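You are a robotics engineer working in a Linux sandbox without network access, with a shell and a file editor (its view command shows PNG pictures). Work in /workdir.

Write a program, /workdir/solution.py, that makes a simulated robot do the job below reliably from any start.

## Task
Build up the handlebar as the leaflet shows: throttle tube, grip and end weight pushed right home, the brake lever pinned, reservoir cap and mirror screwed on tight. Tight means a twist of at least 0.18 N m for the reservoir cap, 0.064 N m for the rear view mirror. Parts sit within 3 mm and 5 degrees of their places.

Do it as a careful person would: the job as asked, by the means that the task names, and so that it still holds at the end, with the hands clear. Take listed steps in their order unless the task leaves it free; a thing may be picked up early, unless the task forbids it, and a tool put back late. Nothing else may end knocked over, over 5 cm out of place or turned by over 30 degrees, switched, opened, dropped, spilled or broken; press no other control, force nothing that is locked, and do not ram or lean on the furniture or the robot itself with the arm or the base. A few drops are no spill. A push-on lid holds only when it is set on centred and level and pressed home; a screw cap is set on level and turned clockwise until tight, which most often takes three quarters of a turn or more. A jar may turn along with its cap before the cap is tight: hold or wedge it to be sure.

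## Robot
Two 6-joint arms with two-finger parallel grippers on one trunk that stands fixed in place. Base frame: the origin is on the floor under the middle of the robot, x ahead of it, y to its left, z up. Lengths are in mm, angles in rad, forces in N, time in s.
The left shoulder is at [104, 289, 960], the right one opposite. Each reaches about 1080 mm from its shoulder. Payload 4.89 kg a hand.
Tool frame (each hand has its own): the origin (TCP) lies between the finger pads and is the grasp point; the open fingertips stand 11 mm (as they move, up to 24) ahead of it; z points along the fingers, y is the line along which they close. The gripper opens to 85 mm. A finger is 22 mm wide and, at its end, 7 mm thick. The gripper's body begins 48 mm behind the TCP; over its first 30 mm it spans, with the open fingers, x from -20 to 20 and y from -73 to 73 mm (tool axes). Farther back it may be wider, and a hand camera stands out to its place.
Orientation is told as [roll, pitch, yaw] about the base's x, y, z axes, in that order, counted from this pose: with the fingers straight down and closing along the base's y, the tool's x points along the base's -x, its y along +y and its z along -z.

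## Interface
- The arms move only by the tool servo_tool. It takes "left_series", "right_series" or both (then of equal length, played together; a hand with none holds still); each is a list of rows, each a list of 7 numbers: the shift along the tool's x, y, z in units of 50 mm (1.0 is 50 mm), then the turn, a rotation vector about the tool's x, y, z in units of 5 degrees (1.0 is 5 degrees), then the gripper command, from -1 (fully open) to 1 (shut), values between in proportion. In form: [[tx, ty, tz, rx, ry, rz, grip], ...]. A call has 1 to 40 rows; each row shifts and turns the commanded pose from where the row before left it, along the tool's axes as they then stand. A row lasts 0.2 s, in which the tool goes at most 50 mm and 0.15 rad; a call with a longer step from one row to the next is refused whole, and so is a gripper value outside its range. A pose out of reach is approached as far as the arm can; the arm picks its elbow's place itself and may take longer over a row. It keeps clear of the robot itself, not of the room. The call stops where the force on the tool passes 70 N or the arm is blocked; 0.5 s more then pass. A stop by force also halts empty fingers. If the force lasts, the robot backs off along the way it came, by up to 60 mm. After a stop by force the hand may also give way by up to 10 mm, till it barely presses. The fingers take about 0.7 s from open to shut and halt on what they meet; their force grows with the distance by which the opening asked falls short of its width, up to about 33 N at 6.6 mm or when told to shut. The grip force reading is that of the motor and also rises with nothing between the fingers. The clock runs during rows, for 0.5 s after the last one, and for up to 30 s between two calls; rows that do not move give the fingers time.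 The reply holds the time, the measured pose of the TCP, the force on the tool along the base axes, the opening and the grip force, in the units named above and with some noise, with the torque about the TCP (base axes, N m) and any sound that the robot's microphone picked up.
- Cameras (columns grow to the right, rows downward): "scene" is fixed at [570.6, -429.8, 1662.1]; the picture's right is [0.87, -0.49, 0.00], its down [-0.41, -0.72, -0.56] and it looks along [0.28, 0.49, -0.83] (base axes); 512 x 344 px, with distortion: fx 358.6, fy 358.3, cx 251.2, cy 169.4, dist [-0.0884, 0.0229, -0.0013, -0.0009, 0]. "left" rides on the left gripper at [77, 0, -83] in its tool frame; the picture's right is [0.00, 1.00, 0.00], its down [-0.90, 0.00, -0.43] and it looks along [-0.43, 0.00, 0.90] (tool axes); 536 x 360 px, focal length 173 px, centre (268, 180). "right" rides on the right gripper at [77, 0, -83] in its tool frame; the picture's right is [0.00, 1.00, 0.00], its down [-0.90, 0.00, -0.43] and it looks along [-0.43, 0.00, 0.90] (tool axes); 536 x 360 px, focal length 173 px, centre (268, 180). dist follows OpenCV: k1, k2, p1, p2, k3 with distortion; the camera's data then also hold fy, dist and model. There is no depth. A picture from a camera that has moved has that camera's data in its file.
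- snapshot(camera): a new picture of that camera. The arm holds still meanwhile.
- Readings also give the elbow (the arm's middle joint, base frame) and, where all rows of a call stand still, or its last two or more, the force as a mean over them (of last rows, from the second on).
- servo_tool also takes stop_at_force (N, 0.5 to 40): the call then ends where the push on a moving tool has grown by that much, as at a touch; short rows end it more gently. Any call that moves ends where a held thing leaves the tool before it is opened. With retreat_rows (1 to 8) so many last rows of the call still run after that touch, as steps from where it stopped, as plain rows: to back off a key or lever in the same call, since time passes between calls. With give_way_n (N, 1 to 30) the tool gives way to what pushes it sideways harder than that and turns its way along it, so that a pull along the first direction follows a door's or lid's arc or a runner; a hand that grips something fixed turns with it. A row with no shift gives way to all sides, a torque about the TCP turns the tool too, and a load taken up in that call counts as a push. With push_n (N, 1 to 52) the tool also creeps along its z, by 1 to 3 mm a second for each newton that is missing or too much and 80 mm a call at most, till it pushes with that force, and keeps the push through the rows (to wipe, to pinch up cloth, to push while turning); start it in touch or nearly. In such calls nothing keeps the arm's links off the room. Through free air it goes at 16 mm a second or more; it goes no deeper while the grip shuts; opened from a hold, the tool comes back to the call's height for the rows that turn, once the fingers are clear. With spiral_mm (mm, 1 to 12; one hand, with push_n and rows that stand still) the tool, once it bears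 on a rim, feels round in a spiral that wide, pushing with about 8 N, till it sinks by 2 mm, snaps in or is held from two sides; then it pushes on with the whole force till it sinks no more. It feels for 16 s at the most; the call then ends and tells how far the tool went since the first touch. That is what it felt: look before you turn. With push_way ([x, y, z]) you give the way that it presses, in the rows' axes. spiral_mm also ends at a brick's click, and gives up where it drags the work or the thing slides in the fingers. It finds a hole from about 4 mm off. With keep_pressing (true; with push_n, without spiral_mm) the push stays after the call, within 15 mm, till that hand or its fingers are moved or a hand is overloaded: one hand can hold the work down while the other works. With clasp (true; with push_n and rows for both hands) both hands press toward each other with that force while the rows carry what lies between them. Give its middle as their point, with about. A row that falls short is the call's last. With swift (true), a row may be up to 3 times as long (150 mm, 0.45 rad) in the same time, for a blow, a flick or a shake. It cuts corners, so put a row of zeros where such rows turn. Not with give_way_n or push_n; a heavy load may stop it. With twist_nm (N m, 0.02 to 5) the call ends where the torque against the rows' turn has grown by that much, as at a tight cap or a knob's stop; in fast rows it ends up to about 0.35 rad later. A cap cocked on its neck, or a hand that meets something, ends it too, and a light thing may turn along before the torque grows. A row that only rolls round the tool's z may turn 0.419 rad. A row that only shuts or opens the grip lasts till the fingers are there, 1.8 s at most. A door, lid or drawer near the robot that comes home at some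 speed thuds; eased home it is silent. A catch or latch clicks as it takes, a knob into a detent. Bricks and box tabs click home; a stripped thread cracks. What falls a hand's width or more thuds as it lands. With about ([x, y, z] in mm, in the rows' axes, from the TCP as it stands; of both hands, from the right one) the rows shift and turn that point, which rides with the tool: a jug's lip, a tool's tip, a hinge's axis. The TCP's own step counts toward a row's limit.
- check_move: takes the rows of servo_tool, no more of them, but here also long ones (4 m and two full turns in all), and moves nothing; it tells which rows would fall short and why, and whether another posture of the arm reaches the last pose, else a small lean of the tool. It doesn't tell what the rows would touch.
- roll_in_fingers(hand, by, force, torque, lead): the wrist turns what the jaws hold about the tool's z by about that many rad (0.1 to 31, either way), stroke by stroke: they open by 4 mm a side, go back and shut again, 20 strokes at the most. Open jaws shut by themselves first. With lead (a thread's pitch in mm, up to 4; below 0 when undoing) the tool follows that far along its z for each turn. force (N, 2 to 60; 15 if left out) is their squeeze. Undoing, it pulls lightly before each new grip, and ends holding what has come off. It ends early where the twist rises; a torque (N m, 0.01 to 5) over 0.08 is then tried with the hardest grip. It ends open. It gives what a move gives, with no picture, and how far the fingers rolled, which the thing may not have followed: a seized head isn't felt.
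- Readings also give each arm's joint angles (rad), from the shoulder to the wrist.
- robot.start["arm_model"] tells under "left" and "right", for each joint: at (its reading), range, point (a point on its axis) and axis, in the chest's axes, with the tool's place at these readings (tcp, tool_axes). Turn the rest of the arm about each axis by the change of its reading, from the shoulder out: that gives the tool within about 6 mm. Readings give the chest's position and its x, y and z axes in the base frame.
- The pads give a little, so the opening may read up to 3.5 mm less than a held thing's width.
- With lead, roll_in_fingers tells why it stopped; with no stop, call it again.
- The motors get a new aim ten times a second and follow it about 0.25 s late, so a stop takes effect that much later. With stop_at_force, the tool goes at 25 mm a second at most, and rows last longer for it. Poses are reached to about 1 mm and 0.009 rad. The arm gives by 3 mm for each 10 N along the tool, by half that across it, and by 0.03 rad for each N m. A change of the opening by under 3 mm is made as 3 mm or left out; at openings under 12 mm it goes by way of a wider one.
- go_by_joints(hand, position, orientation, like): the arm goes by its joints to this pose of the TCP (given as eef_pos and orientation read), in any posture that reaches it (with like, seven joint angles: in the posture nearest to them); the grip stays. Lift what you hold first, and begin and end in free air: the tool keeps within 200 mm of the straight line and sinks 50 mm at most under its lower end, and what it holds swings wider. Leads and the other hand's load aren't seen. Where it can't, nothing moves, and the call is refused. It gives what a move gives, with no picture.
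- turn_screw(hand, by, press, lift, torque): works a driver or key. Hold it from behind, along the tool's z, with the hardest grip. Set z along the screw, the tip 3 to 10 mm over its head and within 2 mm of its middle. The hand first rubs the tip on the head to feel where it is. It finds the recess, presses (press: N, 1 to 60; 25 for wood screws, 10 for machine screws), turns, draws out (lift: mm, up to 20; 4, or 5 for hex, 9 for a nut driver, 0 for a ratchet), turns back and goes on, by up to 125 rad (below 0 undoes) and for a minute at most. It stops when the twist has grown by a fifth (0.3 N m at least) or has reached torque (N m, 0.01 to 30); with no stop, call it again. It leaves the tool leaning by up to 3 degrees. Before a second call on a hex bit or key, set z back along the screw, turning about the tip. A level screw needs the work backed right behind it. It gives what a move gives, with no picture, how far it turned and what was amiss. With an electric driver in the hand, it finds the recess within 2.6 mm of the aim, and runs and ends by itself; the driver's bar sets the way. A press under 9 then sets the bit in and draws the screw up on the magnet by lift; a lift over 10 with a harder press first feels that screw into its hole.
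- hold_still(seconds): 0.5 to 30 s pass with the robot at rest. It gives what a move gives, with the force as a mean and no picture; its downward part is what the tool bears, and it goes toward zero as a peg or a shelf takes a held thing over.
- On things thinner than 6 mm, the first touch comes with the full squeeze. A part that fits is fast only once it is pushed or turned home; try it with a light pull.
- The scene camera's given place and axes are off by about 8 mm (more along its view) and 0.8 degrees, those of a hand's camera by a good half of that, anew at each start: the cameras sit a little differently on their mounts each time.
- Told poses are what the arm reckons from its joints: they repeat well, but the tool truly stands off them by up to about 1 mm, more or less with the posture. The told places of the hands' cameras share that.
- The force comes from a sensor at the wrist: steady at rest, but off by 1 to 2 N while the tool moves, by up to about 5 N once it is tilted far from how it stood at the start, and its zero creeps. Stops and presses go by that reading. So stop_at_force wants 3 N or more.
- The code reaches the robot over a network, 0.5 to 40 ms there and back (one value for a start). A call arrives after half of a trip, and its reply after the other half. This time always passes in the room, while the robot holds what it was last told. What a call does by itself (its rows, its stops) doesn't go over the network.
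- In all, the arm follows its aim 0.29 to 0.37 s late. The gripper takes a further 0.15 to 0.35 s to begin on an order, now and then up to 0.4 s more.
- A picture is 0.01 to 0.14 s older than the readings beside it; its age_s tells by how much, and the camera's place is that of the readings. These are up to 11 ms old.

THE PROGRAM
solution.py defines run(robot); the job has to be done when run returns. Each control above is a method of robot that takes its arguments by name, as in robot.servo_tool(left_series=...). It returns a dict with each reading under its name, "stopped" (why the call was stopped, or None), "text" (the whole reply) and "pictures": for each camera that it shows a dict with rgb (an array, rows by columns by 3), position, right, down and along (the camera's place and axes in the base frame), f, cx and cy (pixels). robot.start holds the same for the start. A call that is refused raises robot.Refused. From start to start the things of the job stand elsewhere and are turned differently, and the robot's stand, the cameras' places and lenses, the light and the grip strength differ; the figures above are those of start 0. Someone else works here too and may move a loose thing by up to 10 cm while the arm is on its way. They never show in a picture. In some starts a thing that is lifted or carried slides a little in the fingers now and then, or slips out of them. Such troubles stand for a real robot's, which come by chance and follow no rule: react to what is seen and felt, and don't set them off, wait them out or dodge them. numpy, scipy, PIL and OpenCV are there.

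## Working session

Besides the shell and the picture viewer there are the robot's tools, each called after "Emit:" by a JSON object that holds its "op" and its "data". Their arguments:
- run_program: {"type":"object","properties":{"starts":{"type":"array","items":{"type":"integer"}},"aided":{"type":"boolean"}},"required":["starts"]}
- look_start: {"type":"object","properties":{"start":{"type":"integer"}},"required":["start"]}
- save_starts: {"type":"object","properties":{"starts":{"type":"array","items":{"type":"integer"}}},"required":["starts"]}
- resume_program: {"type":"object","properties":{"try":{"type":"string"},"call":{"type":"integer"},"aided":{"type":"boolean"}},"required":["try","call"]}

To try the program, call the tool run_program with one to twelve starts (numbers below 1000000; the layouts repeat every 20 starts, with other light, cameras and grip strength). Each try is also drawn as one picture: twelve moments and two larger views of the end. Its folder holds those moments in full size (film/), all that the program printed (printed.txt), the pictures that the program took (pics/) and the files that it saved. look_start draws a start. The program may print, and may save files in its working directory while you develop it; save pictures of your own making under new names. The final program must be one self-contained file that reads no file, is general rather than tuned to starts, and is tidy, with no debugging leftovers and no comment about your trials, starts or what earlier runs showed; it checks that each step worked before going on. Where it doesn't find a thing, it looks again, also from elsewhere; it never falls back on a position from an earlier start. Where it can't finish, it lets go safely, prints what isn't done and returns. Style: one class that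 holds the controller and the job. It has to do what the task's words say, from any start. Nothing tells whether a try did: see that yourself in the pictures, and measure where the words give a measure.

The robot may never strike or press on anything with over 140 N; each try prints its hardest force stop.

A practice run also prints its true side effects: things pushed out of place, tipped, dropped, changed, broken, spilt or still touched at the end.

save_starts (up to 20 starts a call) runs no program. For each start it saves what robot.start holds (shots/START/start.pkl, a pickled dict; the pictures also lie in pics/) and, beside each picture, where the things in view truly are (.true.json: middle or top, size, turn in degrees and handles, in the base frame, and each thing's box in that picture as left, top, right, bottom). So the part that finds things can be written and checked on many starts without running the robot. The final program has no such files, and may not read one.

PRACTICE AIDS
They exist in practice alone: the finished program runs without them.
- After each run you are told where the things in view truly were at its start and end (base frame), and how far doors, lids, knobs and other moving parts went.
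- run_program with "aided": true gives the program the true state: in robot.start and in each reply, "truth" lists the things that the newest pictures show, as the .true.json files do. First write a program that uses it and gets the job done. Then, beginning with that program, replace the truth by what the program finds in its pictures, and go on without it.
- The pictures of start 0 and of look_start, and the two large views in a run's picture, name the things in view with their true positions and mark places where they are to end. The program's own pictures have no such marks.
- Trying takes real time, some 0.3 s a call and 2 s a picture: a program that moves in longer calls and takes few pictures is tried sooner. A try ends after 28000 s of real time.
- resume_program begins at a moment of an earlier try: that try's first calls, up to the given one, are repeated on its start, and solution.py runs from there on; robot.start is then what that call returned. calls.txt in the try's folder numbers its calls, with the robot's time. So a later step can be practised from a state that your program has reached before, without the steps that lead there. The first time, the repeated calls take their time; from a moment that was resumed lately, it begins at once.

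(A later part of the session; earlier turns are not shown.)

```bash
cd /workdir && cat src/g_job.py
```

```text
    # ---- Looking for things

    def survey(self):
        """Finds the board and the jig, how the cameras truly sit, and then the leaflet and the parts."""
        views = self.overview(0)
        pose = self.find_board(views)
        self.things.update({name: placed(name, pose) for name in ("board", "bench", "holders", "jig")})
        board, jig = self.things["board"], self.things["jig"]
        mounts = [(self.mounts[hand], (5, 5, 5, 0.5, 0.5, 0.5)) for hand in HANDS]
        self.fit(views, [(board, (30, 30, 30, 0.3, 0.3, 5)), *mounts], (16, 10, 6, 3))
        jig.pose = board.pose
        for hand in HANDS:
            outward = SIDE[hand] * Y
            spot = carry(board.pose, [[-70, 0, 40]]) + 130 * outward
            for toward, side in ((Z, outward), (Z + 0.7 * outward, outward), (Z - 0.8 * X, -X),
                                 (Z - 0.5 * outward, -outward), (Z, -outward)):
                views.append(self.viewpoint(hand, spot, toward, 290, side))
            self.park(hand)
        self.fit(views, [(board, (10, 10, 10, 0.1, 0.1, 2)), *mounts], (10, 5, 3))
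        jig.pose = board.pose
        self.fit(views, [(board, STEADY), (jig, (10, 10, 1, 0.1, 0.1, 3)), *mounts], (5, 3, 2, 2))
        self.things["bench"].pose = self.things["holders"].pose = board.pose
        if min(self.score(board), self.score(jig)) < FOUND:
            raise RuntimeError("the board with the jig was not found")
        views = views[:2] + views[2::2]
        self.settle(self.search("leaflet", views, carry(board.pose, X * 350), (250, 600), 15), views, 14, 0.2)
        for name in ("grip", "tube", "weight", "lever", "mirror", "cap", "diaphragm", "plate", "pin"):
            self.scan(name, views)

    def overview(self, round_):
        """Views from high over the bench, from other places in each round."""
        views = []
        for hand in HANDS:
            self.park(OTHER[hand])
            for x, y, lean in [[(740, 190, 0)], [(700, 60, 10), (720, 380, 0)], [(620, 250, -10), (800, 280, 30)]][round_ % 3]:
                self.go(hand, shift(x, SIDE[hand] * y, 1130 - 40 * (round_ > 0)) @ twist(Y * -lean) @ DOWN)
                views.append(self.snap(hand))
        self.park(HANDS[-1])
        return views

    def scan(self, name, views):
        """Seeks a part all over the bench."""
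        self.things.pop(name, None)
        board, holder = self.things["board"].pose, PARTS[name].holder
        guesses = self.search(name, views, board[:3, 3], (300, 520), 4 if name == "pin" else 5)
        if holder is not None:
            guesses.append(placed(name, board @ holder))
        return self.settle(guesses, views, 5)

    def close_views(self, points):
        """Views of some points from three sides, by the hand that is nearer to them."""
        hand = min(HANDS, key=lambda side: np.linalg.norm(self.shoulders[side] - points.mean(0)))
        self.park(OTHER[hand])
        gap = 130 + np.ptp(points, axis=0).max() / 2
        outward = SIDE[hand] * Y
        return [self.viewpoint(hand, points, toward, gap, -X) for toward in (Z - 0.9 * X - 0.3 * outward, Z + 0.2 * X, Z + outward)]

    def locate(self, name):
        """Looks closely at a part where it was last seen, and all over the bench if it is not there. Gives the views."""
        for round_ in range(1, 7):
            if name not in self.things and not self.scan(name, self.overview(round_)):
                continue
            known = self.things.pop(name)
            middle = carry(known.pose, known.middle)
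            self.things[name] = known
            views = self.close_views(self.spots(known))
            if not self.settle([placed(name, known.pose, known.slack), *self.on_jig(name, middle)], views, 5, 0):
                continue
            if self.depth_left(name) is None or self.score(self.things[name]) < FOUND:
                extent = 60 + np.ptp(cloud(name), axis=0).max()
                guesses = [self.things[name], placed(name, self.things[name].pose),
                           *self.search(name, views, middle, (extent, extent), 3)]
                if not self.settle(guesses, views, 4):
                    del self.things[name]
                    continue
            thing = self.things[name]
            if self.depth_left(name) is not None:
                self.fit(views, [(thing, thing.slack), (self.things["jig"], STEADY), *((view, DRIFT) for view in views[1:])], (3, 2, 2))
            if np.linalg.norm(carry(thing.pose, thing.middle) - middle) < 30:
                return views
        raise RuntimeError(f"the {name} is nowhere to be seen")

    def spots(self, thing):
        points = cloud(thing.name)
        return carry(self.where(thing), points[::len(points) // 40 + 1])

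    def on_jig(self, name, near):
        """Guesses at a part that is at home or on its way in, if that is near."""
        home, way = self.home(name), self.things["jig"].pose[:3, :3] @ PARTS[name].ready
        if np.linalg.norm(home[:3, 3] - near) > 260:
            return []
        way = way * (1, 1, name != "lever")
        parts = np.arange(0, np.linalg.norm(way) - 10, 8)
        rest, slack = (home @ twist(X * 2), IN_JAWS) if name == "lever" else (home, ON_BAR if name in SLID else IN_BORE)
        return [placed(name, shift(unit(way) * part) @ rest, slack) for part in parts]

    def offset(self, name, pose=None):
        """How far a part is from its place, in the axes of that place, and by how many degrees it is askew."""
        error = inverse(self.home(name)) @ (self.where(self.things[name]) if pose is None else pose)
        return error[:3, 3], angle(error[:3, 1], Y) if name == "lever" else angle(error[:3, 2], Z)

    def depth_left(self, name):
        """How much farther a part that has started on its way in has to go; None if it has not started."""
        off, askew = self.offset(name)
        if name == "lever":
            return np.linalg.norm(off) if np.linalg.norm(off) < 25 and askew < 25 else None
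        started = np.hypot(*off[:2]) < 6 and -5 < off[2] < np.linalg.norm(PARTS[name].ready) - 12 and askew < 25
        return off[2] if started else None

    def seated(self, name):
        off, askew = self.offset(name)
        return abs(off[2]) < 1.8 and np.hypot(*off[:2]) < (2 if name == "lever" else 3.5) and askew < 4.5

    # ---- Taking and leaving parts

    def confirm(self, thing, hand, views):
        """Takes a new view and refines a resting part's pose with it; the part must still be there."""
        views.append(self.snap(hand))
        self.fit(views, [(thing, thing.slack)], (3, 2, 2))
        if thing.counts[-1] > 8 and thing.scores[-1] < 0.5 * self.score(thing):
            raise RuntimeError(f"the {thing.name} is no longer where it was seen")

    def take(self, name, plan, views):
        """Goes to a part, checks that it is still there, and closes the fingers on it."""
        thing, hand, grasp = self.things[name], plan.hand, plan.grasp
        self.park(OTHER[hand])
        self.set_fingers(hand, grasp.opening)
        self.go(hand, self.backed(hand, plan.tool))
        tool, thing.pose = plan.tool, plan.tool @ inverse(grasp.pose)
        for gap in (12, 0):
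            before = carry(thing.pose, thing.middle)
            self.confirm(thing, hand, views)
            tool = shift(carry(thing.pose, thing.middle) - before) @ tool
            self.slide(hand, tool @ shift(Z * -gap), stop_at_force=6)
            if (inverse(tool) @ self.tool(hand))[2, 3] < -gap - 3:
                raise RuntimeError(f"the fingers met something before the {name}")
        self.confirm(thing, hand, views)
        self.grasp[hand] = grasp
        self.set_fingers(hand, grasp.squeeze)
        if not -3.5 < self.width(hand) - grasp.width < (6.5 if name == "grip" else 3.5):
            raise RuntimeError(f"the fingers closed to {self.width(hand)} mm on the {name}")
        held = inverse(self.tool(hand)) @ thing.pose
        pinch = carry(held @ grasp.pose, Z * (fingertip(grasp.width) - 5))
        squared = twist(swing((held @ grasp.pose)[:3, 1], Y), pinch) @ held
        if self.depth_left(name) is None:
            self.origin = thing.pose
        thing.hand, thing.pose = hand, shift(Y * -pinch[1]) @ squared

    def lift(self, thing, away=LIFT):
        self.slide(thing.hand, shift(away) @ self.tool(thing.hand), PARTS[thing.name].pace / 3)
        self.check_hold(thing, [self.snap(thing.hand)])

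    def check_hold(self, thing, views):
        """Finds how a held part lies in the fingers and, where another hand looks on, where the jig is against it."""
        hand, name = thing.hand, thing.name
        if len(views) > 1:
            self.fit(views, [(self.things["jig"], STEADY), *((view, DRIFT) for view in views[1:])], (4, 2, 2))
        if self.width(hand) > self.grasp[hand].width - 4:
            self.settle([placed(name, thing.pose, slack, hand) for slack in (FIRM, HELD)], views, 5, 0)
            held, pads = self.things[name], Z * fingertip(self.width(hand))
            if held.scores[held.counts > 15].min(initial=1) < SURE:
                slips = product((0, -10, 10), (0, 8), (0, -8, 8, -20, 20, -35, 35))
                self.settle([placed(name, shift(x, 0, z) @ twist(Y * turn, pads) @ thing.pose, HELD, hand) for x, z, turn in slips],
                            views, 6, self.score(held) + 0.08)
            held = self.things[name]
            if self.score(held) > FOUND - 0.08:
                if gap_to(held.pose, SHAPES[name], pads + np.mgrid[-11:12:2, :1, -38:1:2].reshape(3, -1).T) < 1:
                    return
                held.pose, held.hand, held.slack = self.where(held), None, ASKEW
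        raise RuntimeError(f"the {name} is not in the {hand} hand")

    def let_go(self, hand):
        """Opens the fingers off what they hold and backs the hand away."""
        thing = self.load(hand)
        if thing:
            thing.pose, thing.hand, thing.slack = self.where(thing), None, ASKEW
        if self.grasp[hand]:
            self.set_fingers(hand, self.grasp[hand].opening)
            self.grasp[hand] = None
        self.back_off(hand)

    def backed(self, hand, tool):
        """A tool pose drawn back along the fingers, by STANDOFF where the arm reaches that."""
        poses = [tool @ shift(Z * -gap) for gap in (STANDOFF, 40, 25)]
        return next((pose for pose in poses if self.spare(hand, [pose]) > 0), poses[-1])

    def back_off(self, hand):
        self.slide(hand, self.backed(hand, self.tool(hand)), 12)

    def bring(self, thing, pose, away, tilt=None):
        """Carries a held part to where it stands off a pose by away."""
        hand, name = thing.hand, thing.name
        grasp = self.grasp[hand]._replace(pose=inverse(thing.pose))
        tool = self.roomiest(name, hand, grasp, self.stations(name, hand, grasp, pose, away, tilt), -4)[1]
        if tool is None:
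            raise RuntimeError(f"the {name} cannot be set in as it lies in the fingers")
        self.go(hand, shift(away) @ tool)

    def move_over(self, name, views):
        """Lays a part down where and as it can be taken to the jig."""
        thing, options = self.things[name], PARTS[name].grasps + MAKESHIFT.get(name, [])
        places = islice(self.resting_places(name), 6) if self.plan(name, [(thing.pose, LIFT)], options) else []
        for pose in places:
            plan = self.plan(name, [(thing.pose, LIFT), (pose, LIFT)], options)
            if plan:
                self.take(name, plan, views)
                self.lift(thing)
                self.bring(self.things[name], pose, LIFT)
                self.push(plan.hand, -Z, LIFT[2] + 4, 3)
                self.let_go(plan.hand)
                return
        raise RuntimeError(f"no hand can take the {name} as it lies")

    # ---- Setting parts in

    def push(self, hand, way, length, force, step=3):
        """Moves along a way till the push grows by force, and tells whether it did."""
        return self.slide(hand, shift(unit(way) * length) @ self.tool(hand), step, stop_at_force=force)

    def aligned(self, thing, offset):
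        """The tool pose that puts a held part square to its place and off it by offset (in the jig's axes)."""
        home, pose = self.home(thing.name), self.where(thing)
        if thing.name in ROUND:
            home = frame(home[:3, 3], home[:3, 2], pose[:3, 0])
        return shift(self.things["jig"].pose[:3, :3] @ offset) @ home @ inverse(thing.pose)

    def line_up(self, name):
        """Holds a part ready before its place, watched by both cameras till it stands right."""
        part, hand, jig = PARTS[name], self.things[name].hand, self.things["jig"]
        self.reserved[hand] = [self.aligned(self.things[name], part.ready * 0)]
        mouth = carry(jig.pose, part.home[:3, 3] + part.ready - unit(part.ready) * 8) + ring(X * 0, Z, 7, 12)
        for _ in range(3):
            across = unit(np.cross(Z, (self.tool(hand) @ CAMERA)[:3, 3] - mouth[0]))
            across *= np.sign(across @ (self.shoulders[OTHER[hand]] - mouth[0]))
            toward = jig.pose[:3, :3] @ part.watch if part.watch else across + 0.6 * Z
            views = [self.snap(hand)]
            with suppress(RuntimeError):
                views.append(self.viewpoint(OTHER[hand], mouth, toward, 150))
            self.check_hold(self.things[name], views)
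            goal, tool = self.aligned(self.things[name], part.ready), self.tool(hand)
            self.slide(hand, goal, 4)
            if np.linalg.norm((goal - tool)[:3, 3]) < 3 and np.linalg.norm(turn_of(inverse(tool) @ goal)) < 2:
                break
        self.reserved[hand] = []

    def feed(self, name, force, enough):
        """Moves a held part in along its axis till it meets force, feeling round the mouth till it is in far enough."""
        thing, axis = self.things[name], self.home(name)[:3, 2]
        hand, start = thing.hand, self.tool(thing.hand)
        for aside in [X * 0, *ring(X * 0, axis, 1, 5)]:
            if aside.any():
                gap = (self.tool(hand) - start)[:3, 3] @ axis + 6
                self.slide(hand, shift(axis * 6) @ self.tool(hand))
                self.slide(hand, shift(axis * gap + aside) @ start)
            self.push(hand, -axis, self.offset(name)[0][2] + (-5 if name in SLID else 3), force)
            if self.offset(name)[0][2] < enough:
                return True
        return False

    def straighten(self, name):
        """Turns a held part that has started along the bar square to it, about its leading end."""
        thing = self.things[name]
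        self.slide(thing.hand, self.aligned(thing, Y * -self.offset(name)[0][2]), 2)

    def start_grip(self):
        """Hangs the grip's mouth on the bar's end, lets it spring back to round and works it onto the tube.

        Once the tube is in it, it no longer gives; the hand then takes firm hold and rolls up clear of the holders.
        """
        hand, axis = self.things["grip"].hand, self.home("grip")[:3, 2]
        self.slide(hand, self.aligned(self.things["grip"], Y * -117.7), 2, stop_at_force=3)
        self.opening[hand] = EASED
        self.follow(hand, [shift(axis * -k * k / 50) @ self.tool(hand) for k in range(12)])
        for _ in range(5):
            self.check_hold(self.things["grip"], [self.snap(hand), self.snap(OTHER[hand])])
            self.straighten("grip")
            depth = self.offset("grip")[0][2]
            if depth < 106:
                break
            self.push(hand, -axis, 4.5 if depth > 114 else 12, 5, 1.5)
        self.set_fingers(hand, self.grasp[hand].squeeze)
        if self.width(hand) < EASED - 1.5:
            return False
        self.set_fingers(hand, 0)
        self.slide(hand, twist(axis * -15, self.home("grip")[:3, 3]) @ self.tool(hand), 6)
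        return True

    def seat_lever(self):
        """Lays the lever's eye on the lower jaw and moves it into the corner of the perch, where the holes meet."""
        hand, axes = self.things["lever"].hand, self.things["jig"].pose[:3, :3]
        for axis, way, force in ((2, -1, 3), (1, 1, 7), (0, -1, 4)):
            for _ in range(2):
                self.push(hand, way * axes[:, axis], abs(self.offset("lever")[0][axis]) + 4, force, 2)
                if way * self.offset("lever")[0][axis] > -1:
                    break
            if abs(self.offset("lever")[0][axis]) > 2.5:
                self.slide(hand, shift(axes @ (1, -30 - self.offset("lever")[0][1], 0.5)) @ self.tool(hand), 4)
                return False
            if axis == 2:
                self.slide(hand, shift(Z * 0.4) @ self.tool(hand))
        return True

    def set_in(self, name):
        """Carries a held part to the jig and sets it in, lining it up anew if it does not go."""
        hand = self.things[name].hand
        self.bring(self.things[name], *self.home_stop(name))
        for _ in range(3):
            self.line_up(name)
            ready = self.tool(hand)
            if name in ("grip", "lever"):
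                entered = self.start_grip() if name == "grip" else self.seat_lever()
            else:
                entered = self.feed(name, *ENTRY[name])
            if entered:
                return
            self.slide(hand, ready, 4)
        raise RuntimeError(f"the {name} does not go in")

    def push_home(self, name):
        """Pushes a held part along the bar till it stops, the last bit slowly."""
        hand, axis = self.things[name].hand, self.home(name)[:3, 2]
        if self.offset(name)[1] > 2:
            self.straighten(name)
        depth = self.offset(name)[0][2]
        if depth < 7 or not self.push(hand, -axis, depth - 5, 16):
            self.push(hand, -axis, 16, 13, 1)

    def fetch(self, name, views):
        """Takes a part from where it is, be that part way in, and brings it home."""
        thing, started = self.things[name], self.depth_left(name) is not None
        if started and name in SLID:
            plan = self.plan(name, [(thing.pose, self.home(name)[:3, 3] - thing.pose[:3, 3])], PUSHING.get(name))
        else:
            away = self.things["jig"].pose[:3, :3] @ (PARTS[name].ready * (1, 1, name != "lever")) if started else LIFT
            plan = self.plan(name, [(thing.pose, away), self.home_stop(name)])
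        if plan is None:
            self.move_over(name, views)
            return
        self.take(name, plan, views)
        if not (started and name in SLID):
            self.lift(thing, away)
            self.set_in(name)
        if name in SLID:
            self.push_home(name)
        self.let_go(plan.hand)

    def press(self, name):
        """Presses a part that has started on its way down, with shut fingertips."""
        thing, top = self.things[name], Z * cloud(name)[:, 2].max()
        spot = carry(thing.pose, top * (name != "diaphragm") + Z * 3 * (name == "diaphragm")) + Z * (fingertip(0) + 12)
        obstacles = self.obstacles("left", (name, "right"))
        tools = [(self.spare(hand, [tool]) + 5 * self.clearance(hand, [shift(Z * -14) @ tool], 0, obstacles), hand, tool)
                 for hand in HANDS for tool in (shift(spot) @ twist(Z * yaw) @ DOWN for yaw in range(0, 360, 45))]
        _, hand, tool = max(tools, key=lambda entry_: entry_[0])
        self.park(OTHER[hand])
        self.set_fingers(hand, 0)
        self.go(hand, tool)
        self.push(hand, -Z, 16 + self.depth_left(name), 12, 1.5)
        self.back_off(hand)

    # ---- Screwing parts tight

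    def screw(self, name, views):
        """Takes a part that stands on its thread straight from above and turns it till it is tight."""
        plan = self.plan(name, [(self.things[name].pose, LIFT, 0)])
        if plan is None:
            raise RuntimeError(f"no hand reaches the {name} from above")
        if name == "cap":
            self.screw_cap(plan, views)
        else:
            self.screw_mirror(plan, views)
        self.tight.add(name)

    def screw_cap(self, plan, views):
        hand, cap = plan.hand, self.things["cap"]
        self.take("cap", plan, views)
        cap.pose, cap.hand = self.home("cap"), None
        for _ in range(4):
            self.reply.update(self.robot.roll_in_fingers(hand=hand, by=8, force=25, torque=0.3, lead=2.4))
            self.opening[hand] = self.width(hand)
            if "torque" in (self.reply["stopped"] or ""):
                self.let_go(hand)
                return
        raise RuntimeError("the cap does not get tight")

    def screw_mirror(self, plan, views):
        """Turns the mirror by its head in half turns; between them the open hand rises over it and rolls back."""
        hand, mirror = plan.hand, self.things["mirror"]
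        stem = self.home("mirror")[:3, 3]
        self.take("mirror", plan, views)
        for _ in range(12):
            tool = self.tool(hand)
            stroke = int(min(180, 150 - self.posture(hand, tool)[1]) / 2)
            self.follow(hand, [twist(Z * -2 * step, stem) @ tool for step in range(1, stroke + 1)], twist_nm=0.12)
            if self.reply["stopped"]:
                self.follow(hand, [self.tool(hand) @ twist(Z * 0.2 * step) for step in (1, 2, 3, 3, 3)])
                if abs(self.reply[hand + "_moment"][2]) > 0.12:
                    self.let_go(hand)
                    return
            else:
                tool = twist(Z * 180, stem) @ self.tool(hand)
                self.let_go(hand)
                self.slide(hand, shift(Z * STANDOFF) @ tool, 45)
                self.slide(hand, tool, stop_at_force=6)
                self.grasp[hand] = plan.grasp
                self.set_fingers(hand, 0)
                mirror.pose, mirror.hand = inverse(self.tool(hand)) @ mirror.pose, hand
        raise RuntimeError("the mirror does not get tight")

    # ---- The job

    def free(self, hand):
        """Frees a hand after a step that went wrong, laying down what it may still hold."""
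        thing, self.reserved[hand] = self.load(hand), []
        if thing and self.depth_left(thing.name) is None and self.width(hand) > self.grasp[hand].width - 4:
            self.set_fingers(hand, self.grasp[hand].squeeze)
            for pose in [*islice(self.resting_places(thing.name), 3), self.origin]:
                with suppress(RuntimeError):
                    self.bring(thing, pose, LIFT)
                    break
            self.push(hand, -Z, lowest(thing.name, inverse(self.things["board"].pose) @ self.where(thing)) - BENCH + 4, 3)
        if self.grasp[hand] or self.clearance(hand, [self.tool(hand)], self.width(hand), self.obstacles(hand)) < 15:
            self.let_go(hand)

    @contextmanager
    def attempt(self):
        try:
            yield
        except (RuntimeError, self.robot.Refused) as trouble:
            print(f"Trying anew: {trouble}.")
            for hand in HANDS:
                self.free(hand)

    def lay_pin_ready(self):
        """A pin that lies behind the bar is moved to a handy place before the lever is in the way."""
        with self.attempt():
            if "pin" not in self.things or angle(self.things["pin"].pose[:3, 2], Z) > 20:
                self.move_over("pin", self.locate("pin"))

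    def build(self, name):
        """Gets one part into its place, going by what it finds each time that it looks."""
        pressed = False
        for _ in range(10):
            with self.attempt():
                views = self.locate(name)
                started = self.depth_left(name) is not None
                if started and name in SCREWED - self.tight:
                    self.screw(name, views)
                elif self.seated(name):
                    self.done.add(name)
                    return
                elif started and name in ("pin", "diaphragm", "plate") and not pressed:
                    pressed = True
                    self.press(name)
                else:
                    pressed = False
                    self.fetch(name, views)
        raise RuntimeError(f"the {name} is not in its place")

    def run(self):
        try:
            self.survey()
            for name in PARTS:
                if name == "lever":
                    self.lay_pin_ready()
                self.build(name)
        except (RuntimeError, self.robot.Refused) as trouble:
            print(f"Stopped: {trouble}. Not done: {', '.join(name for name in PARTS if name not in self.done)}.")
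        for hand in HANDS:
            with suppress(RuntimeError):
                self.park(hand)
```

```bash
cd /workdir && cat src/a_geo.py src/c_parts.py
```

```text
"""Builds up a motorcycle handlebar with two arms and their hand cameras.

Lengths are in mm and poses are 4 x 4 matrices. Every thing is a list of convex solids, which serve
to find it in pictures, to tell what hides it and to keep the hands clear of it.
"""
from collections import namedtuple
from contextlib import contextmanager, suppress
from functools import lru_cache
from itertools import islice, product
from types import SimpleNamespace

import cv2
import numpy as np
from scipy.ndimage import gaussian_filter1d
from scipy.spatial import ConvexHull
from scipy.spatial.transform import Rotation

X, Y, Z = np.eye(3)
Solid = namedtuple("Solid", "points planes ends sides colour middle reach")


def unit(vector):
    return np.asarray(vector, float) / np.linalg.norm(vector)


def shift(*offset):
    pose = np.eye(4)
    pose[:3, 3] = np.hstack(offset)
    return pose


def frame(origin, z, x):
    """The pose at origin with this z axis and its x axis as near to x as can be."""
    z = unit(z)
    x = unit(x - z * np.dot(x, z))
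    pose = shift(origin)
    pose[:3, :3] = np.column_stack([x, np.cross(z, x), z])
    return pose


def inverse(pose):
    return np.linalg.inv(pose)


def carry(pose, points):
    return np.asarray(points, float) @ pose[:3, :3].T + pose[:3, 3]


def angle(a, b):
    return np.degrees(np.arccos(np.clip(unit(a) @ unit(b), -1, 1)))


def turn_of(pose):
    """A pose's rotation vector in degrees."""
    return Rotation.from_matrix(pose[:3, :3]).as_rotvec(degrees=True)


def twist(turn, about=(0, 0, 0)):
    """The turn by a rotation vector in degrees."""
    pose = np.eye(4)
    pose[:3, :3] = cv2.Rodrigues(np.radians(turn, dtype=float))[0]
    pose[:3, 3] = about - pose[:3, :3] @ about
    return pose


def swing(old, new):
    """The least rotation vector that turns the one direction into the other."""
    axis = np.cross(old, new)
    return axis / (np.linalg.norm(axis) + 1e-12) * angle(old, new)


def solid(points, colour=None):
    """The convex hull of points. An edge is its two ends and the planes of the faces that meet in it."""
    points = np.asarray(points, float)
    hull = ConvexHull(points)
    faces, corners = np.nonzero(hull.neighbors > np.arange(hull.nsimplex)[:, None])
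    ends = points[hull.simplices[faces[:, None], (corners[:, None] + (1, 2)) % 3]]
    sides = hull.equations[np.column_stack([faces, hull.neighbors[faces, corners]])]
    bent = np.abs(sides[:, 0] - sides[:, 1]).max(1) > 1e-4
    middle = (points.min(0) + points.max(0)) / 2
    return Solid(points[hull.vertices], np.unique(hull.equations.round(4), axis=0), ends[bent], sides[bent], colour,
                 middle, np.linalg.norm(points - middle, axis=1).max())


def block(xs, ys, zs, colour=None):
    return solid(list(product(xs, ys, zs)), colour)


def ring(middle, axis, radius, count=32):
    across = unit(np.cross(axis, X if abs(unit(axis)[0]) < 0.9 else Y))
    turns = np.arange(count)[:, None] * 2 * np.pi / count
    return middle + radius * (np.cos(turns) * across + np.sin(turns) * np.cross(unit(axis), across))


def rod(start, end, radius, colour=None, count=32):
    axis = np.subtract(end, start)
    return solid(np.vstack([ring(start, axis, radius, count), ring(end, axis, radius, count)]), colour)


def capsule(start, end, radius, colour=None):
    ways = np.array([unit(way) for way in product((-1, 0, 1), repeat=3) if any(way)]) * radius
    return solid(np.vstack([start + ways, end + ways]), colour)


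def turned(colour, *profile):
    """A solid of revolution about z, from pairs of height and radius."""
    return solid(np.vstack([ring(Z * height, Z, radius) for height, radius in profile]), colour)


def rounded(corners, radius, axis, ends, colour=None):
    """A slab along an axis whose outline runs round circles at these corners."""
    return solid(np.vstack([ring(corner + axis * end, axis, radius, 24) for corner in corners for end in ends]), colour)


def distance(piece, points):
    """How far points (in the solid's frame) lie outside a solid at the least; below 0 inside."""
    return (points @ piece.planes[:, :3].T + piece.planes[:, 3]).max(-1)


def gap_to(pose, shape, points):
    """The least distance of some points from a shape at a pose."""
    local = carry(inverse(pose), points)
    return min(distance(piece, local).min() for piece in shape)


def entry(piece, eye, ways):
    """How far sight lines from eye (unit vectors, in the solid's frame) run till they meet a solid."""
    lengths = np.full(len(ways), np.inf)
    along = np.maximum(ways @ (piece.middle - eye), 0)
    near = np.sum((piece.middle - eye) ** 2) - along ** 2 < piece.reach ** 2
    if near.any():
        slope = ways[near] @ piece.planes[:, :3].T
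        cut = -(piece.planes[:, :3] @ eye + piece.planes[:, 3]) / np.where(slope == 0, 1e-9, slope)
        first, last = np.where(slope < 0, cut, 0).max(1), np.where(slope >= 0, cut, np.inf).min(1)
        lengths[near] = np.where(first < last, first, np.inf)
    return lengths


def sight(eye, ways, scenery, colours=None):
    """How far one sees along these lines; 0 where one would look for a colour against that same colour."""
    lengths = np.full(len(ways), 1e4)
    for pose, shape in scenery:
        local_eye, local_ways = carry(inverse(pose), eye), ways @ pose[:3, :3]
        for piece in shape:
            met = entry(piece, local_eye, local_ways)
            if colours is not None and piece.colour:
                met[np.isfinite(met) & (colours == piece.colour)] = 0
            lengths = np.minimum(lengths, met)
    return lengths


def hidden(eye, points, scenery, colours=None):
    lengths = np.linalg.norm(points - eye, axis=1)
    return sight(eye, (points - eye) / lengths[:, None], scenery, colours) < lengths - 4


def fill(shape, spacing, depth=np.inf):
    """Points spread through the solids of a shape, down to this depth under their surface."""
    clouds = []
    for piece in shape:
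        gap = max(spacing, piece.reach / 12)
        lines = [np.linspace(low, high, int((high - low) / gap) + 2)
                 for low, high in zip(piece.points.min(0), piece.points.max(0))]
        grid = np.stack(np.meshgrid(*lines), -1).reshape(-1, 3)
        outside = distance(piece, grid)
        clouds += [grid[(outside < 0.01) & (outside > -depth)], piece.points[::len(piece.points) // 24 + 1]]
    return np.vstack(clouds)


def silhouette(piece, eye, gap):
    """Points on a solid's outline as seen from eye, gap rad apart, and the outward normals there."""
    facing = piece.sides[..., :3] @ eye + piece.sides[..., 3] > 0
    starts, ends = piece.ends[facing[:, 0] != facing[:, 1]].transpose(1, 0, 2)
    normals = np.cross(starts - eye, ends - starts)
    lengths = np.linalg.norm(normals, axis=1) + 1e-9
    normals *= (np.sign(((starts - piece.middle) * normals).sum(1)) / lengths)[:, None]
    marks = np.r_[0, np.cumsum(lengths / (((starts + ends) / 2 - eye) ** 2).sum(1))]
    gap = max(gap, marks[-1] / 300)
    spots = np.interp(np.arange(gap / 2, marks[-1], gap), marks, np.arange(len(marks)))
    edge = spots.astype(int)
    return starts[edge] + (ends - starts)[edge] * (spots - edge)[:, None], normals[edge]



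def sample(image, pixels):
    """An image's values at an array of pixel places."""
    places = pixels.reshape(-1, 2).astype(np.float32)
    grid = np.resize(places, (len(places) // 1024 + 1, 1024, 2))
    values = cv2.remap(image, grid, None, cv2.INTER_LINEAR, borderMode=cv2.BORDER_REPLICATE)
    return values.reshape(-1, *image.shape[2:])[:len(places)].reshape(pixels.shape[:-1] + image.shape[2:])


@lru_cache(maxsize=None)
def cloud(name):
    return fill(SHAPES[name], 6)


@lru_cache(maxsize=None)
def squashed_grip(width):
    """The rubber grip's solids when fingers that close along its y press it oval."""
    return [solid(piece.points * (1, min(width / 33.3, 1), 1), piece.colour) for piece in SHAPES["grip"]]


def lowest(name, pose):
    return min(carry(pose, piece.points)[:, 2].min() for piece in SHAPES[name])


@lru_cache(maxsize=None)
def landmarks(name):
    """The middle of a thing's first solid and, by colour, points inside it (weight above 0) and round it (below 0)."""
    shape = [piece for piece in SHAPES[name] if piece.colour]
    size = np.ptp(cloud(name), axis=0).max()
    skin = 5 + size / 40
    points = np.random.default_rng(0).uniform(cloud(name).min(0) - 2 * skin, cloud(name).max(0) + 2 * skin, (40000, 3))
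    gaps = np.array([distance(piece, points) for piece in shape])
    marks = {piece.colour: [] for piece in shape}
    for piece, gap in zip(shape, gaps):
        count = round(60 * piece.reach / sum(other.reach for other in shape))
        for chosen, weight in ((gap < 0, 1 / 60), ((gaps.min(0) > skin / 2) & (gap < skin * 1.5), -1 / 60)):
            marks[piece.colour] += [(*point, weight) for point in points[chosen][:count]]
    return shape[0].middle, {colour: np.array(rows) for colour, rows in marks.items()}


# pose: the tool's, in the part's frame. opening, squeeze, width: the fingers before, as told and as read in the hold.
Grasp = namedtuple("Grasp", "cost pose opening squeeze width")


def grasps(spot, down, alongs, fingers, insets, leans, cost=0, edge=10):
    """Grasps whose pads close on spot, each of the insets behind their ends, with the hand leaning either way.

    The more it leans and the larger edge is, the nearer to the pads' lower corner the spot comes.
    """
    return [Grasp(cost + abs(lean) / 2 + 15 * first + 10 * second, frame(spot, down, along) @ twist(Y * lean)
                  @ shift(np.clip(edge * np.sin(np.radians(lean)), -7.3, 7.3), 0, inset - fingertip(fingers[2])), *fingers)
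            for (first, along), (second, inset) in product(enumerate(alongs), enumerate(insets))
            for lean in sorted({*leans, *np.negative(leans)})]


# home: its place on the jig. ready: where it waits to go in, from home. short: how far from home it may be let go.
# holder: its place on the board. pace: mm a row when it is carried. watch: the way from which the other hand looks on.
Part = namedtuple("Part", "home ready short holder pace watch grasps")
BLADE = unit(LEVER_LINE[1] - LEVER_LINE[2])
PARTS = {
    "tube": Part(frame((0, 10, 80), -Y, Z), Y * -143, 0, frame((-95, -195.5, 28), -Y, Z), 25, (-1, 0.4, 0.6),
                 grasps(Z * 65, -X, (-Z, Z), (44, 0, 26), (14, 10), (0, 20, 35))),
    "grip": Part(frame((0, 3.7, 80), -Y, Z), Y * -134, 85, frame((-95, 289.5, 32), -Y, Z), 15, (0, 0.3, 1),
                 grasps(Z * 57, -X, (-Z, Z), (50, 28.5, 29), (28, 22), (0, 15))),
    "weight": Part(frame((0, -84.6, 80), -Y, Z), Y * -49, 0, frame((-115, -66, 22), -Y, Z), 25, (-1, 0.4, 0.6),
                   grasps(Z * 46, -X, (-Z, Z), (46, 0, 30), (11,), (0, 20, 35))),
    "lever": Part(shift(PIVOT), np.array([2, -30, 12]), 0, shift(95, -166, 16), 25, (-0.3, 0.8, 0.8),
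                  grasps((18.2, -46, 0), -Z, (BLADE, -BLADE), (26, 0, 11), (9, 3), (0, 15, 30, 45))),
    "pin": Part(shift(PIVOT - Z * 11), Z * 32, 11, None, 25, None,
                grasps(Z * 27, -Z, (X,), (22, 0, 13), (5,), (0, 20, 35))
                + grasps(Z * 26, -X, (Z, -Z), (22, 0, 13), (3.6,), (0, 15, 25, 35, 45, 52), edge=30)),
    "diaphragm": Part(shift(RESERVOIR + Z * 107), Z * 27, 8, None, 25, None,
                      grasps(Z * 6, -Z, (X,), (0, 13, 13), (3,), (0, 8, 15))),
    "plate": Part(shift(RESERVOIR + Z * 111.5), Z * 25, 6, None, 25, None,
                  grasps(Z * 9.5, -Z, (X,), (50, 0, 38), (4.5, 3), (0, 12, 25))),
    "cap": Part(shift(RESERVOIR + Z * 107.5), Z * 28, 4.5, None, 25, None,
                grasps(Z * 10, -Z, (X,), (63, 0, 50), (5.5,), (0, 12, 25))),
    "mirror": Part(shift(BOSS + Z * 102), Z * 24, 4, shift(125, 290, 1), 25, None,
                   grasps(Z * 128, -Z, (Y, -Y), (40, 0, 16), (17,), (0, 10, 20, 30))),
}
# The push with which a part is fed in, and how far from home it must then be at the most.
ENTRY = {"tube": (6, 115), "weight": (6, 22), "pin": (4, 13.5), "diaphragm": (12, 5.5), "plate": (4, 8.5), "cap": (4, 7),
         "mirror": (4, 7)}
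# Grasps that serve only to move a part to a better place.
MAKESHIFT = {"grip": [grasp for along, cost in ((57, 20), (30, 60), (90, 60))
                      for grasp in grasps(Z * along, -X, (-Z, Z), (46, 23, 25), (12, 6), (0, 25), cost)],
             "pin": grasps(Z * 26, -X, (Z, -Z), (17, 0, 13), (2.4,), (0, 15, 25, 35), 50, 30)
             + grasps(Z * 15.8, -X, (Y, -Y), (41, 0, 32), (3.6,), (0, 15, 25, 30), 60, 30)
             + grasps(Z * 11, -X, (Z, -Z), (15, 0, 6), (2.4,), (15, 25, 32), 80, 30),
             "mirror": [grasp for side in (-X, X) for grasp in grasps(Z * 70, side, (Z, -Z), (24, 0, 8), (4,), (30, 45))]}
# Grasps for a part that sits on the bar and has to be pushed on.
PUSHING = {"grip": grasps(Z * 57, -X, (-Z, Z), (50, 0, 33), (15,), (0, 15))}
ROUND = {"tube", "grip", "weight", "pin", "diaphragm", "plate", "cap"}
SLID, SCREWED = {"tube", "grip", "weight"}, {"cap", "mirror"}
# The rubber grip goes on only while it is round: it then lies on the lower of two fingers that barely touch it.
EASED = 32.5

# How far a pose is likely to be off before a fit: three shifts, then three turns in degrees.
FLAT, ASKEW = (10, 10, 0.7, 0.3, 0.3, 15), (10, 10, 5, 10, 10, 15)
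FIRM, HELD = (0.7, 0.7, 0.7, 0.5, 0.7, 0.5), (6, 1.5, 6, 2, 8, 3)
ON_BAR, IN_JAWS, IN_BORE = (2, 6, 2, 3, 3, 3), (3, 6, 0.1, 0.3, 0.2, 3), (0.5, 0.5, 6, 0.5, 0.5, 6)
STEADY, DRIFT = (2, 2, 1, 0.1, 0.1, 1), (0.8, 0.8, 0.8, 0.15, 0.15, 0.15)
# How a thing may rest: its turn from upright, the height over the board's top that bears it, the yaws to try.
BENCH, BENCH_EDGE = -14, -215
LEVELS = (0, BENCH, 9)
UPRIGHT, LYING = np.eye(4), twist(X * 90)
DISC_RESTS = [*((twist(X * lean), level, 1, FLAT) for lean in (0, 180) for level in LEVELS),
              *((twist(X * lean), level, 12, ASKEW) for lean in (20, 50) for level in (0, BENCH))]
RESTS = {"leaflet": [(UPRIGHT, BENCH, 60, (30, 30, 1, 0.3, 0.3, 15))],
         "mirror": [(UPRIGHT, 1, 24, (10, 10, 2, 2, 2, 15)),
                    *((twist(Y * lean), level, 48, ASKEW) for lean in (90, -90) for level in (0, BENCH))],
         **{name: [(LYING, level, 36, ASKEW) for level in LEVELS] for name in ("tube", "grip", "weight")},
         "lever": [(UPRIGHT, 8, 90, FLAT),
                   *((turn, level, 90, ASKEW) for turn in (UPRIGHT, twist(Y * 180)) for level in (0, BENCH))],
         **{name: DISC_RESTS for name in ("cap", "diaphragm", "plate")},
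         "pin": [*((UPRIGHT, level, 1, FLAT) for level in LEVELS),
                 *((LYING, level, 18, (10, 10, 0.7, 1.5, 1.5, 15)) for level in LEVELS)]}
FOUND, SURE = 0.33, 0.5


def placed(name, pose, slack=ASKEW, hand=None):
    """A thing at a pose, in the base frame or, once it has a hand, in that hand's tool frame."""
    return SimpleNamespace(name=name, pose=pose, middle=cloud(name).mean(0), hand=hand, slack=slack)


def turns(name, pose):
    """The poses in which a part looks as it does in this one."""
    if name not in ROUND:
        return [pose]
    level = frame(pose[:3, 3], pose[:3, 2], Z if abs(pose[2, 2]) < 0.97 else X)
    return [level @ twist(Z * roll) for roll in range(0, 360, 10)]


STANDOFF, LIFT = 55, Z * 40
```

```bash
cd /workdir && cat src/d_motion.py src/f_plan.py
```

```text
class Handlebar:
    """The controller and the job. A step that goes wrong raises RuntimeError and is tried anew."""

    def __init__(self, robot):
        self.robot = robot
        self.reply = dict(robot.start)
        self.lens = robot.start["pictures"]["left"]
        self.shoulders = {hand: carry(shift(robot.start["chest position"]), robot.start["arm_model"][hand]["point"][0])
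                          for hand in HANDS}
        self.opening = {hand: 85 for hand in HANDS}
        self.mounts = {hand: SimpleNamespace(pose=CAMERA, middle=np.zeros(3), hand=hand) for hand in HANDS}
        self.wood = {}
        self.things = {}
        self.grasp = {hand: None for hand in HANDS}
        self.reserved = {hand: [] for hand in HANDS}
        self.done, self.tight = set(), set()
        self.origin = None

    # ---- Readings and plain moves

    def tool(self, hand):
        pose = shift(self.reply[hand + "_eef_pos"])
        pose[:3, :3] = Rotation.from_euler("xyz", self.reply[hand + "_orientation"]).as_matrix()
        return pose @ DOWN

    def width(self, hand):
        return self.reply[hand + "_grip_width"]

    def force(self, hand):
        return np.array(self.reply[hand + "_contact_force"])

    def load(self, hand):
        return next((thing for thing in self.things.values() if thing.hand == hand), None)

    def where(self, thing, view=None):
        """A thing's pose in the base frame, now or when a view was taken. A held thing keeps its pose in the hand."""
        if thing.hand is None:
            return self.home(thing.name) if getattr(thing, "name", None) in self.done else thing.pose
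        return (view.tools[thing.hand] if view else self.tool(thing.hand)) @ thing.pose

    def follow(self, hand, poses, **options):
        """Sends the tool through these poses, one a row, and tells why it stopped short, if it did."""
        grip = float(np.clip(1 - 2 * self.opening[hand] / 85, -1, 1))
        steps = [inverse(old) @ new for old, new in zip([self.tool(hand), *poses], poses)]
        rows = [[*map(float, step[:3, 3] / 50), *map(float, turn_of(step) / 5), grip] for step in steps]
        for first in range(0, len(rows), 40):
            self.reply.update(self.robot.servo_tool(**{hand + "_series": rows[first:first + 40]}, **options))
            if self.reply["stopped"]:
                break
        return self.reply["stopped"]

    def set_fingers(self, hand, opening):
        self.opening[hand] = opening
        self.follow(hand, [self.tool(hand)] * 2)

    def slide(self, hand, goal, step=10, **options):
        """Moves straight to a pose and tells whether something stopped the tool on the way."""
        poses = self.line(hand, self.tool(hand), goal, step)
        return bool(self.follow(hand, poses + poses[-1:], **options))

    # ---- Reach and clearance

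    def posture(self, hand, tool):
        """For a tool pose: the reach to spare (below 0 if there is none), the wrist's roll and the arm's joints."""
        shoulder, offset, axis = self.shoulders[hand], -SIDE[hand] * ARM_OFFSET, tool[:3, 2]
        wrist = tool[:3, 3] - WRIST * axis
        x, y, _ = wrist - shoulder
        heading = np.arctan2(y, x) - np.arcsin(offset / max(np.hypot(x, y), ARM_OFFSET))
        aside = np.array([-np.sin(heading), np.cos(heading), 0])
        bend = np.cross(axis, aside)
        knuckle = wrist - KNUCKLE * unit(bend)
        line = knuckle - offset * aside - shoulder
        span = np.linalg.norm(line)
        along = (span + (UPPER_ARM ** 2 - FOREARM ** 2) / span) / 2
        rise = np.sqrt(max(UPPER_ARM ** 2 - along ** 2, 0))
        elbow = shoulder + (along * line + rise * np.cross(line, aside)) / span
        roll = np.degrees(np.arctan2(bend @ tool[:3, 1], -bend @ tool[:3, 0]))
        spare = min(UPPER_ARM + FOREARM - 6 - span, span - 260, 4 * (170 - abs(roll)),
                    300 * (np.linalg.norm(bend) - 0.3), 300 * (0.15 - axis[2]))
        joints = [tool[:3, 3] - 185 * axis, wrist - 15 * axis, knuckle - 10 * unit(bend),
                  shoulder + line - 0.15 * offset * aside, elbow, elbow + offset * aside]
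        return spare, roll, np.array(joints)

    def spare(self, hand, tools):
        return min(self.posture(hand, tool)[0] for tool in tools)

    def arm(self, hand, tool, opening):
        """An arm's solids in groups, each with the pose that it is given in."""
        joints = self.posture(hand, tool)[2]
        links = [capsule(start, end, ARM_RADIUS - 8) for start, end in zip(joints, joints[1:])]
        return [(tool, hand_shape(round(opening))), (np.eye(4), links)]

    def obstacles(self, hand, ignore=()):
        other = OTHER[hand]
        groups = [(self.where(thing), SHAPES[name]) for name, thing in self.things.items()
                  if thing.hand != hand and name not in ignore]
        if other not in ignore:
            for tool in [self.tool(other), *self.reserved[other]]:
                groups += self.arm(other, tool, self.width(other))
        return groups

    def clearance(self, hand, tools, opening, obstacles, load=None):
        """The least gap, up to 40 mm, between obstacles and the arm, with a load if given, at these tool poses."""
        points = hand_points(round(opening))
        if load:
            points = np.vstack([points, carry(load.pose, cloud(load.name))])
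        clouds = np.array([carry(tool, points) for tool in tools])
        hubs, reach = clouds.mean(1), np.linalg.norm(points - points.mean(0), axis=1).max()
        joints = np.array([self.posture(hand, tool)[2] for tool in tools])
        links = np.linspace(joints[:, :-1], joints[:, 1:], 7).reshape(-1, 3)
        least = 40
        for pose, shape in obstacles:
            local = inverse(pose)
            local_hubs, local_links = carry(local, hubs), carry(local, links)
            for piece in shape:
                near = np.linalg.norm(local_links - piece.middle, axis=1) < piece.reach + ARM_RADIUS + least
                least = distance(piece, local_links[near]).min(initial=least + ARM_RADIUS) - ARM_RADIUS
                spots = clouds[distance(piece, local_hubs) < reach + least].reshape(-1, 3)
                near = np.sum((spots - carry(pose, piece.middle)) ** 2, 1) < (piece.reach + max(least, 0)) ** 2
                least = distance(piece, carry(local, spots[near])).min(initial=least)
        return least

    # ---- Moves through free air

    def line(self, hand, start, end, step):
        """Poses on the straight way between two, with the wrist rolling the way round that its range allows."""
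        tilt = swing(start[:3, 2], end[:3, 2])
        roll = turn_of(inverse(twist(tilt) @ start) @ end)[2]
        roll += 360 * round((self.posture(hand, end)[1] - self.posture(hand, start)[1] - roll) / 360)
        way, origin = end[:3, 3] - start[:3, 3], start[:3, 3]
        count = int(max(np.linalg.norm(way) / step, np.hypot(np.linalg.norm(tilt), roll) / min(8, 1 + step / 3))) + 1
        return [shift(way * part) @ twist(tilt * part, origin) @ start @ twist(Z * roll * part)
                for part in np.arange(1, count + 1) / count]

    def route(self, hand, goal):
        """The corners of the shortest clear way to a pose: straight, or up, across and down."""
        start, obstacles, load = self.tool(hand), self.obstacles(hand), self.load(hand)
        ends = [self.clearance(hand, [pose], self.width(hand), obstacles, load) for pose in (start, goal)]
        ways = [[start, goal]]
        for rise, back in product((0, 30, 70, 120, 180, 250), (0, 60, 150)):
            level = max(start[2, 3], goal[2, 3]) + rise
            high = [shift(-back * (pose[0, 3] > 700), 0, level - pose[2, 3]) @ pose for pose in (start, goal)]
            halfway = [shift((high[1] - high[0])[:3, 3]) @ high[0], shift((high[0] - high[1])[:3, 3]) @ high[1]]
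            ways += [[start, *high, goal], *([start, high[0], turned_at, high[1], goal] for turned_at in halfway)]
        ways.sort(key=lambda way: np.linalg.norm(np.diff(np.array(way)[:, :3, 3], axis=0), axis=1).sum() + 20 * len(way))
        limit = min(0, self.spare(hand, [start]) - 1)
        for margin, way in product(sorted({min(gap, min(ends) - 1) for gap in (15, 3)}, reverse=True), ways):
            legs = [self.line(hand, old, new, 25) for old, new in zip(way, way[1:])]
            gaps = [margin, *[12] * (len(legs) - 2), margin]
            if all(self.spare(hand, leg) > limit for leg in legs) and all(
                    self.clearance(hand, leg, self.width(hand), obstacles, load) >= gap for leg, gap in zip(legs, gaps)):
                return way
        return None

    def go(self, hand, goal, way=None):
        way = way or self.route(hand, goal)
        if way is None:
            raise RuntimeError(f"the {hand} hand has no clear way")
        load = self.load(hand)
        step = PARTS[load.name].pace if load else 45
        poses = [pose for old, new in zip(way, way[1:]) for pose in self.line(hand, old, new, step)]
        stopped = self.follow(hand, poses + poses[-1:] * 2)
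        if not stopped and 2 < np.linalg.norm((self.tool(hand) - goal)[:3, 3]) < 20:
            stopped = self.slide(hand, goal)
        if stopped or np.linalg.norm((self.tool(hand) - goal)[:3, 3]) > 5:
            raise RuntimeError(f"the {hand} hand did not get where it was sent ({stopped})")

    def park(self, hand):
        rest = shift(500, SIDE[hand] * 480, 1100) @ DOWN
        if np.linalg.norm((self.tool(hand) - rest)[:3, 3]) > 10:
            self.go(hand, rest)

    # ---- Choosing hands and grasps

    def stations(self, name, hand, grasp, pose, away, tilt=None):
        """Ways to stand at a part, the cheapest first: the tool at the part, backed off, and with the part moved away.

        tilt is the lean from the vertical that the tool must have, if it must have one.
        """
        found = []
        for turn in turns(name, pose):
            tool = turn @ grasp.pose
            off = abs(angle(tool[:3, 2], -Z) - (tilt or 0))
            if off < (75 if tilt is None else 5):
                tools = [tool, tool @ shift(Z * -STANDOFF), shift(away) @ tool]
                if self.spare(hand, tools[::2]) > 0:
                    cost = 0.6 * off + abs(self.posture(hand, tool)[1]) / 12 + 2 * max(25 - self.spare(hand, tools), 0)
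                    found.append((cost, tools))
        return sorted(found, key=lambda station: station[0])

    def roomiest(self, name, hand, grasp, stations, least=0.6):
        """Of some stations, the cheapest that leaves the arm the least gap, where little room counts as a cost."""
        best = (np.inf, None)
        ground = [(self.things[floor].pose, SHAPES[floor]) for floor in ("board", "bench")]
        others = self.obstacles(hand, (name, "board", "bench", OTHER[hand]))
        for cost, (tool, backed, away) in stations:
            if cost >= best[0]:
                break
            legs = [([tool, *self.line(hand, tool, backed, 12)], grasp.opening),
                    ([tool, *self.line(hand, tool, away, 25)], grasp.width)]
            below = min(self.clearance(hand, poses[:1], opening, ground) for poses, opening in legs)
            if below > least:
                gap = min(self.clearance(hand, poses, opening, others) for poses, opening in legs)
                cost += 8 * max(5 - gap, 0) + 2 * max(3 - below, 0)
                if gap > least and cost < best[0]:
                    best = (cost, tool)
        return best

    def plan(self, name, stops, options=None):
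        """The hand and the grasp that best serve a part at each of some stops, and the tool's pose at the first."""
        choices, best = [], (np.inf, None)
        for hand, grasp in product(HANDS, options or PARTS[name].grasps):
            stations = [self.stations(name, hand, grasp, *stop) for stop in stops]
            if all(stations):
                choices.append((grasp.cost + sum(found[0][0] for found in stations), hand, grasp, stations))
        for least, hand, grasp, stations in sorted(choices, key=lambda choice: choice[0]):
            if least >= best[0]:
                break
            cost, tools = grasp.cost, []
            for found in stations:
                more, tool = self.roomiest(name, hand, grasp, found) if cost < best[0] else (np.inf, None)
                cost += more
                tools.append(tool)
            if cost < best[0]:
                best = (cost, SimpleNamespace(hand=hand, grasp=grasp, tool=tools[0]))
        return best[1]

    def home(self, name):
        return self.things["jig"].pose @ PARTS[name].home

    def home_stop(self, name):
        part, jig = PARTS[name], self.things["jig"].pose
        away = jig[:3, :3] @ part.ready - self.home(name)[:3, 2] * part.short
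        return self.home(name) @ shift(Z * part.short), away, 70 if name == "grip" else None

    def resting_places(self, name):
        """Free places on the board from which a part can be taken to the jig, its holder first."""
        board, holder = self.things["board"].pose, PARTS[name].holder
        spots = sorted((board @ shift(-115, y, 0) for y in range(-160, 260, 30)), key=lambda spot: abs(spot[1, 3]))
        rests = {"pin": [LYING, twist(Z * 180) @ LYING], "mirror": [], "tube": [], "grip": [], "weight": []}.get(name, [UPRIGHT])
        places = [(spot @ shift(Z * -lowest(name, rest)) @ rest, 25, "") for spot in spots for rest in rests]
        for pose, room, own in [(board @ holder, 0, "holders")] + places if holder is not None else places:
            points, others = carry(pose, cloud(name)), self.obstacles("left", (name, own, "board", "bench", "right"))
            free = all(gap_to(at, shape, points) > room for at, shape in others)
            if free and self.plan(name, [(pose, LIFT), self.home_stop(name)]):
                yield pose
```

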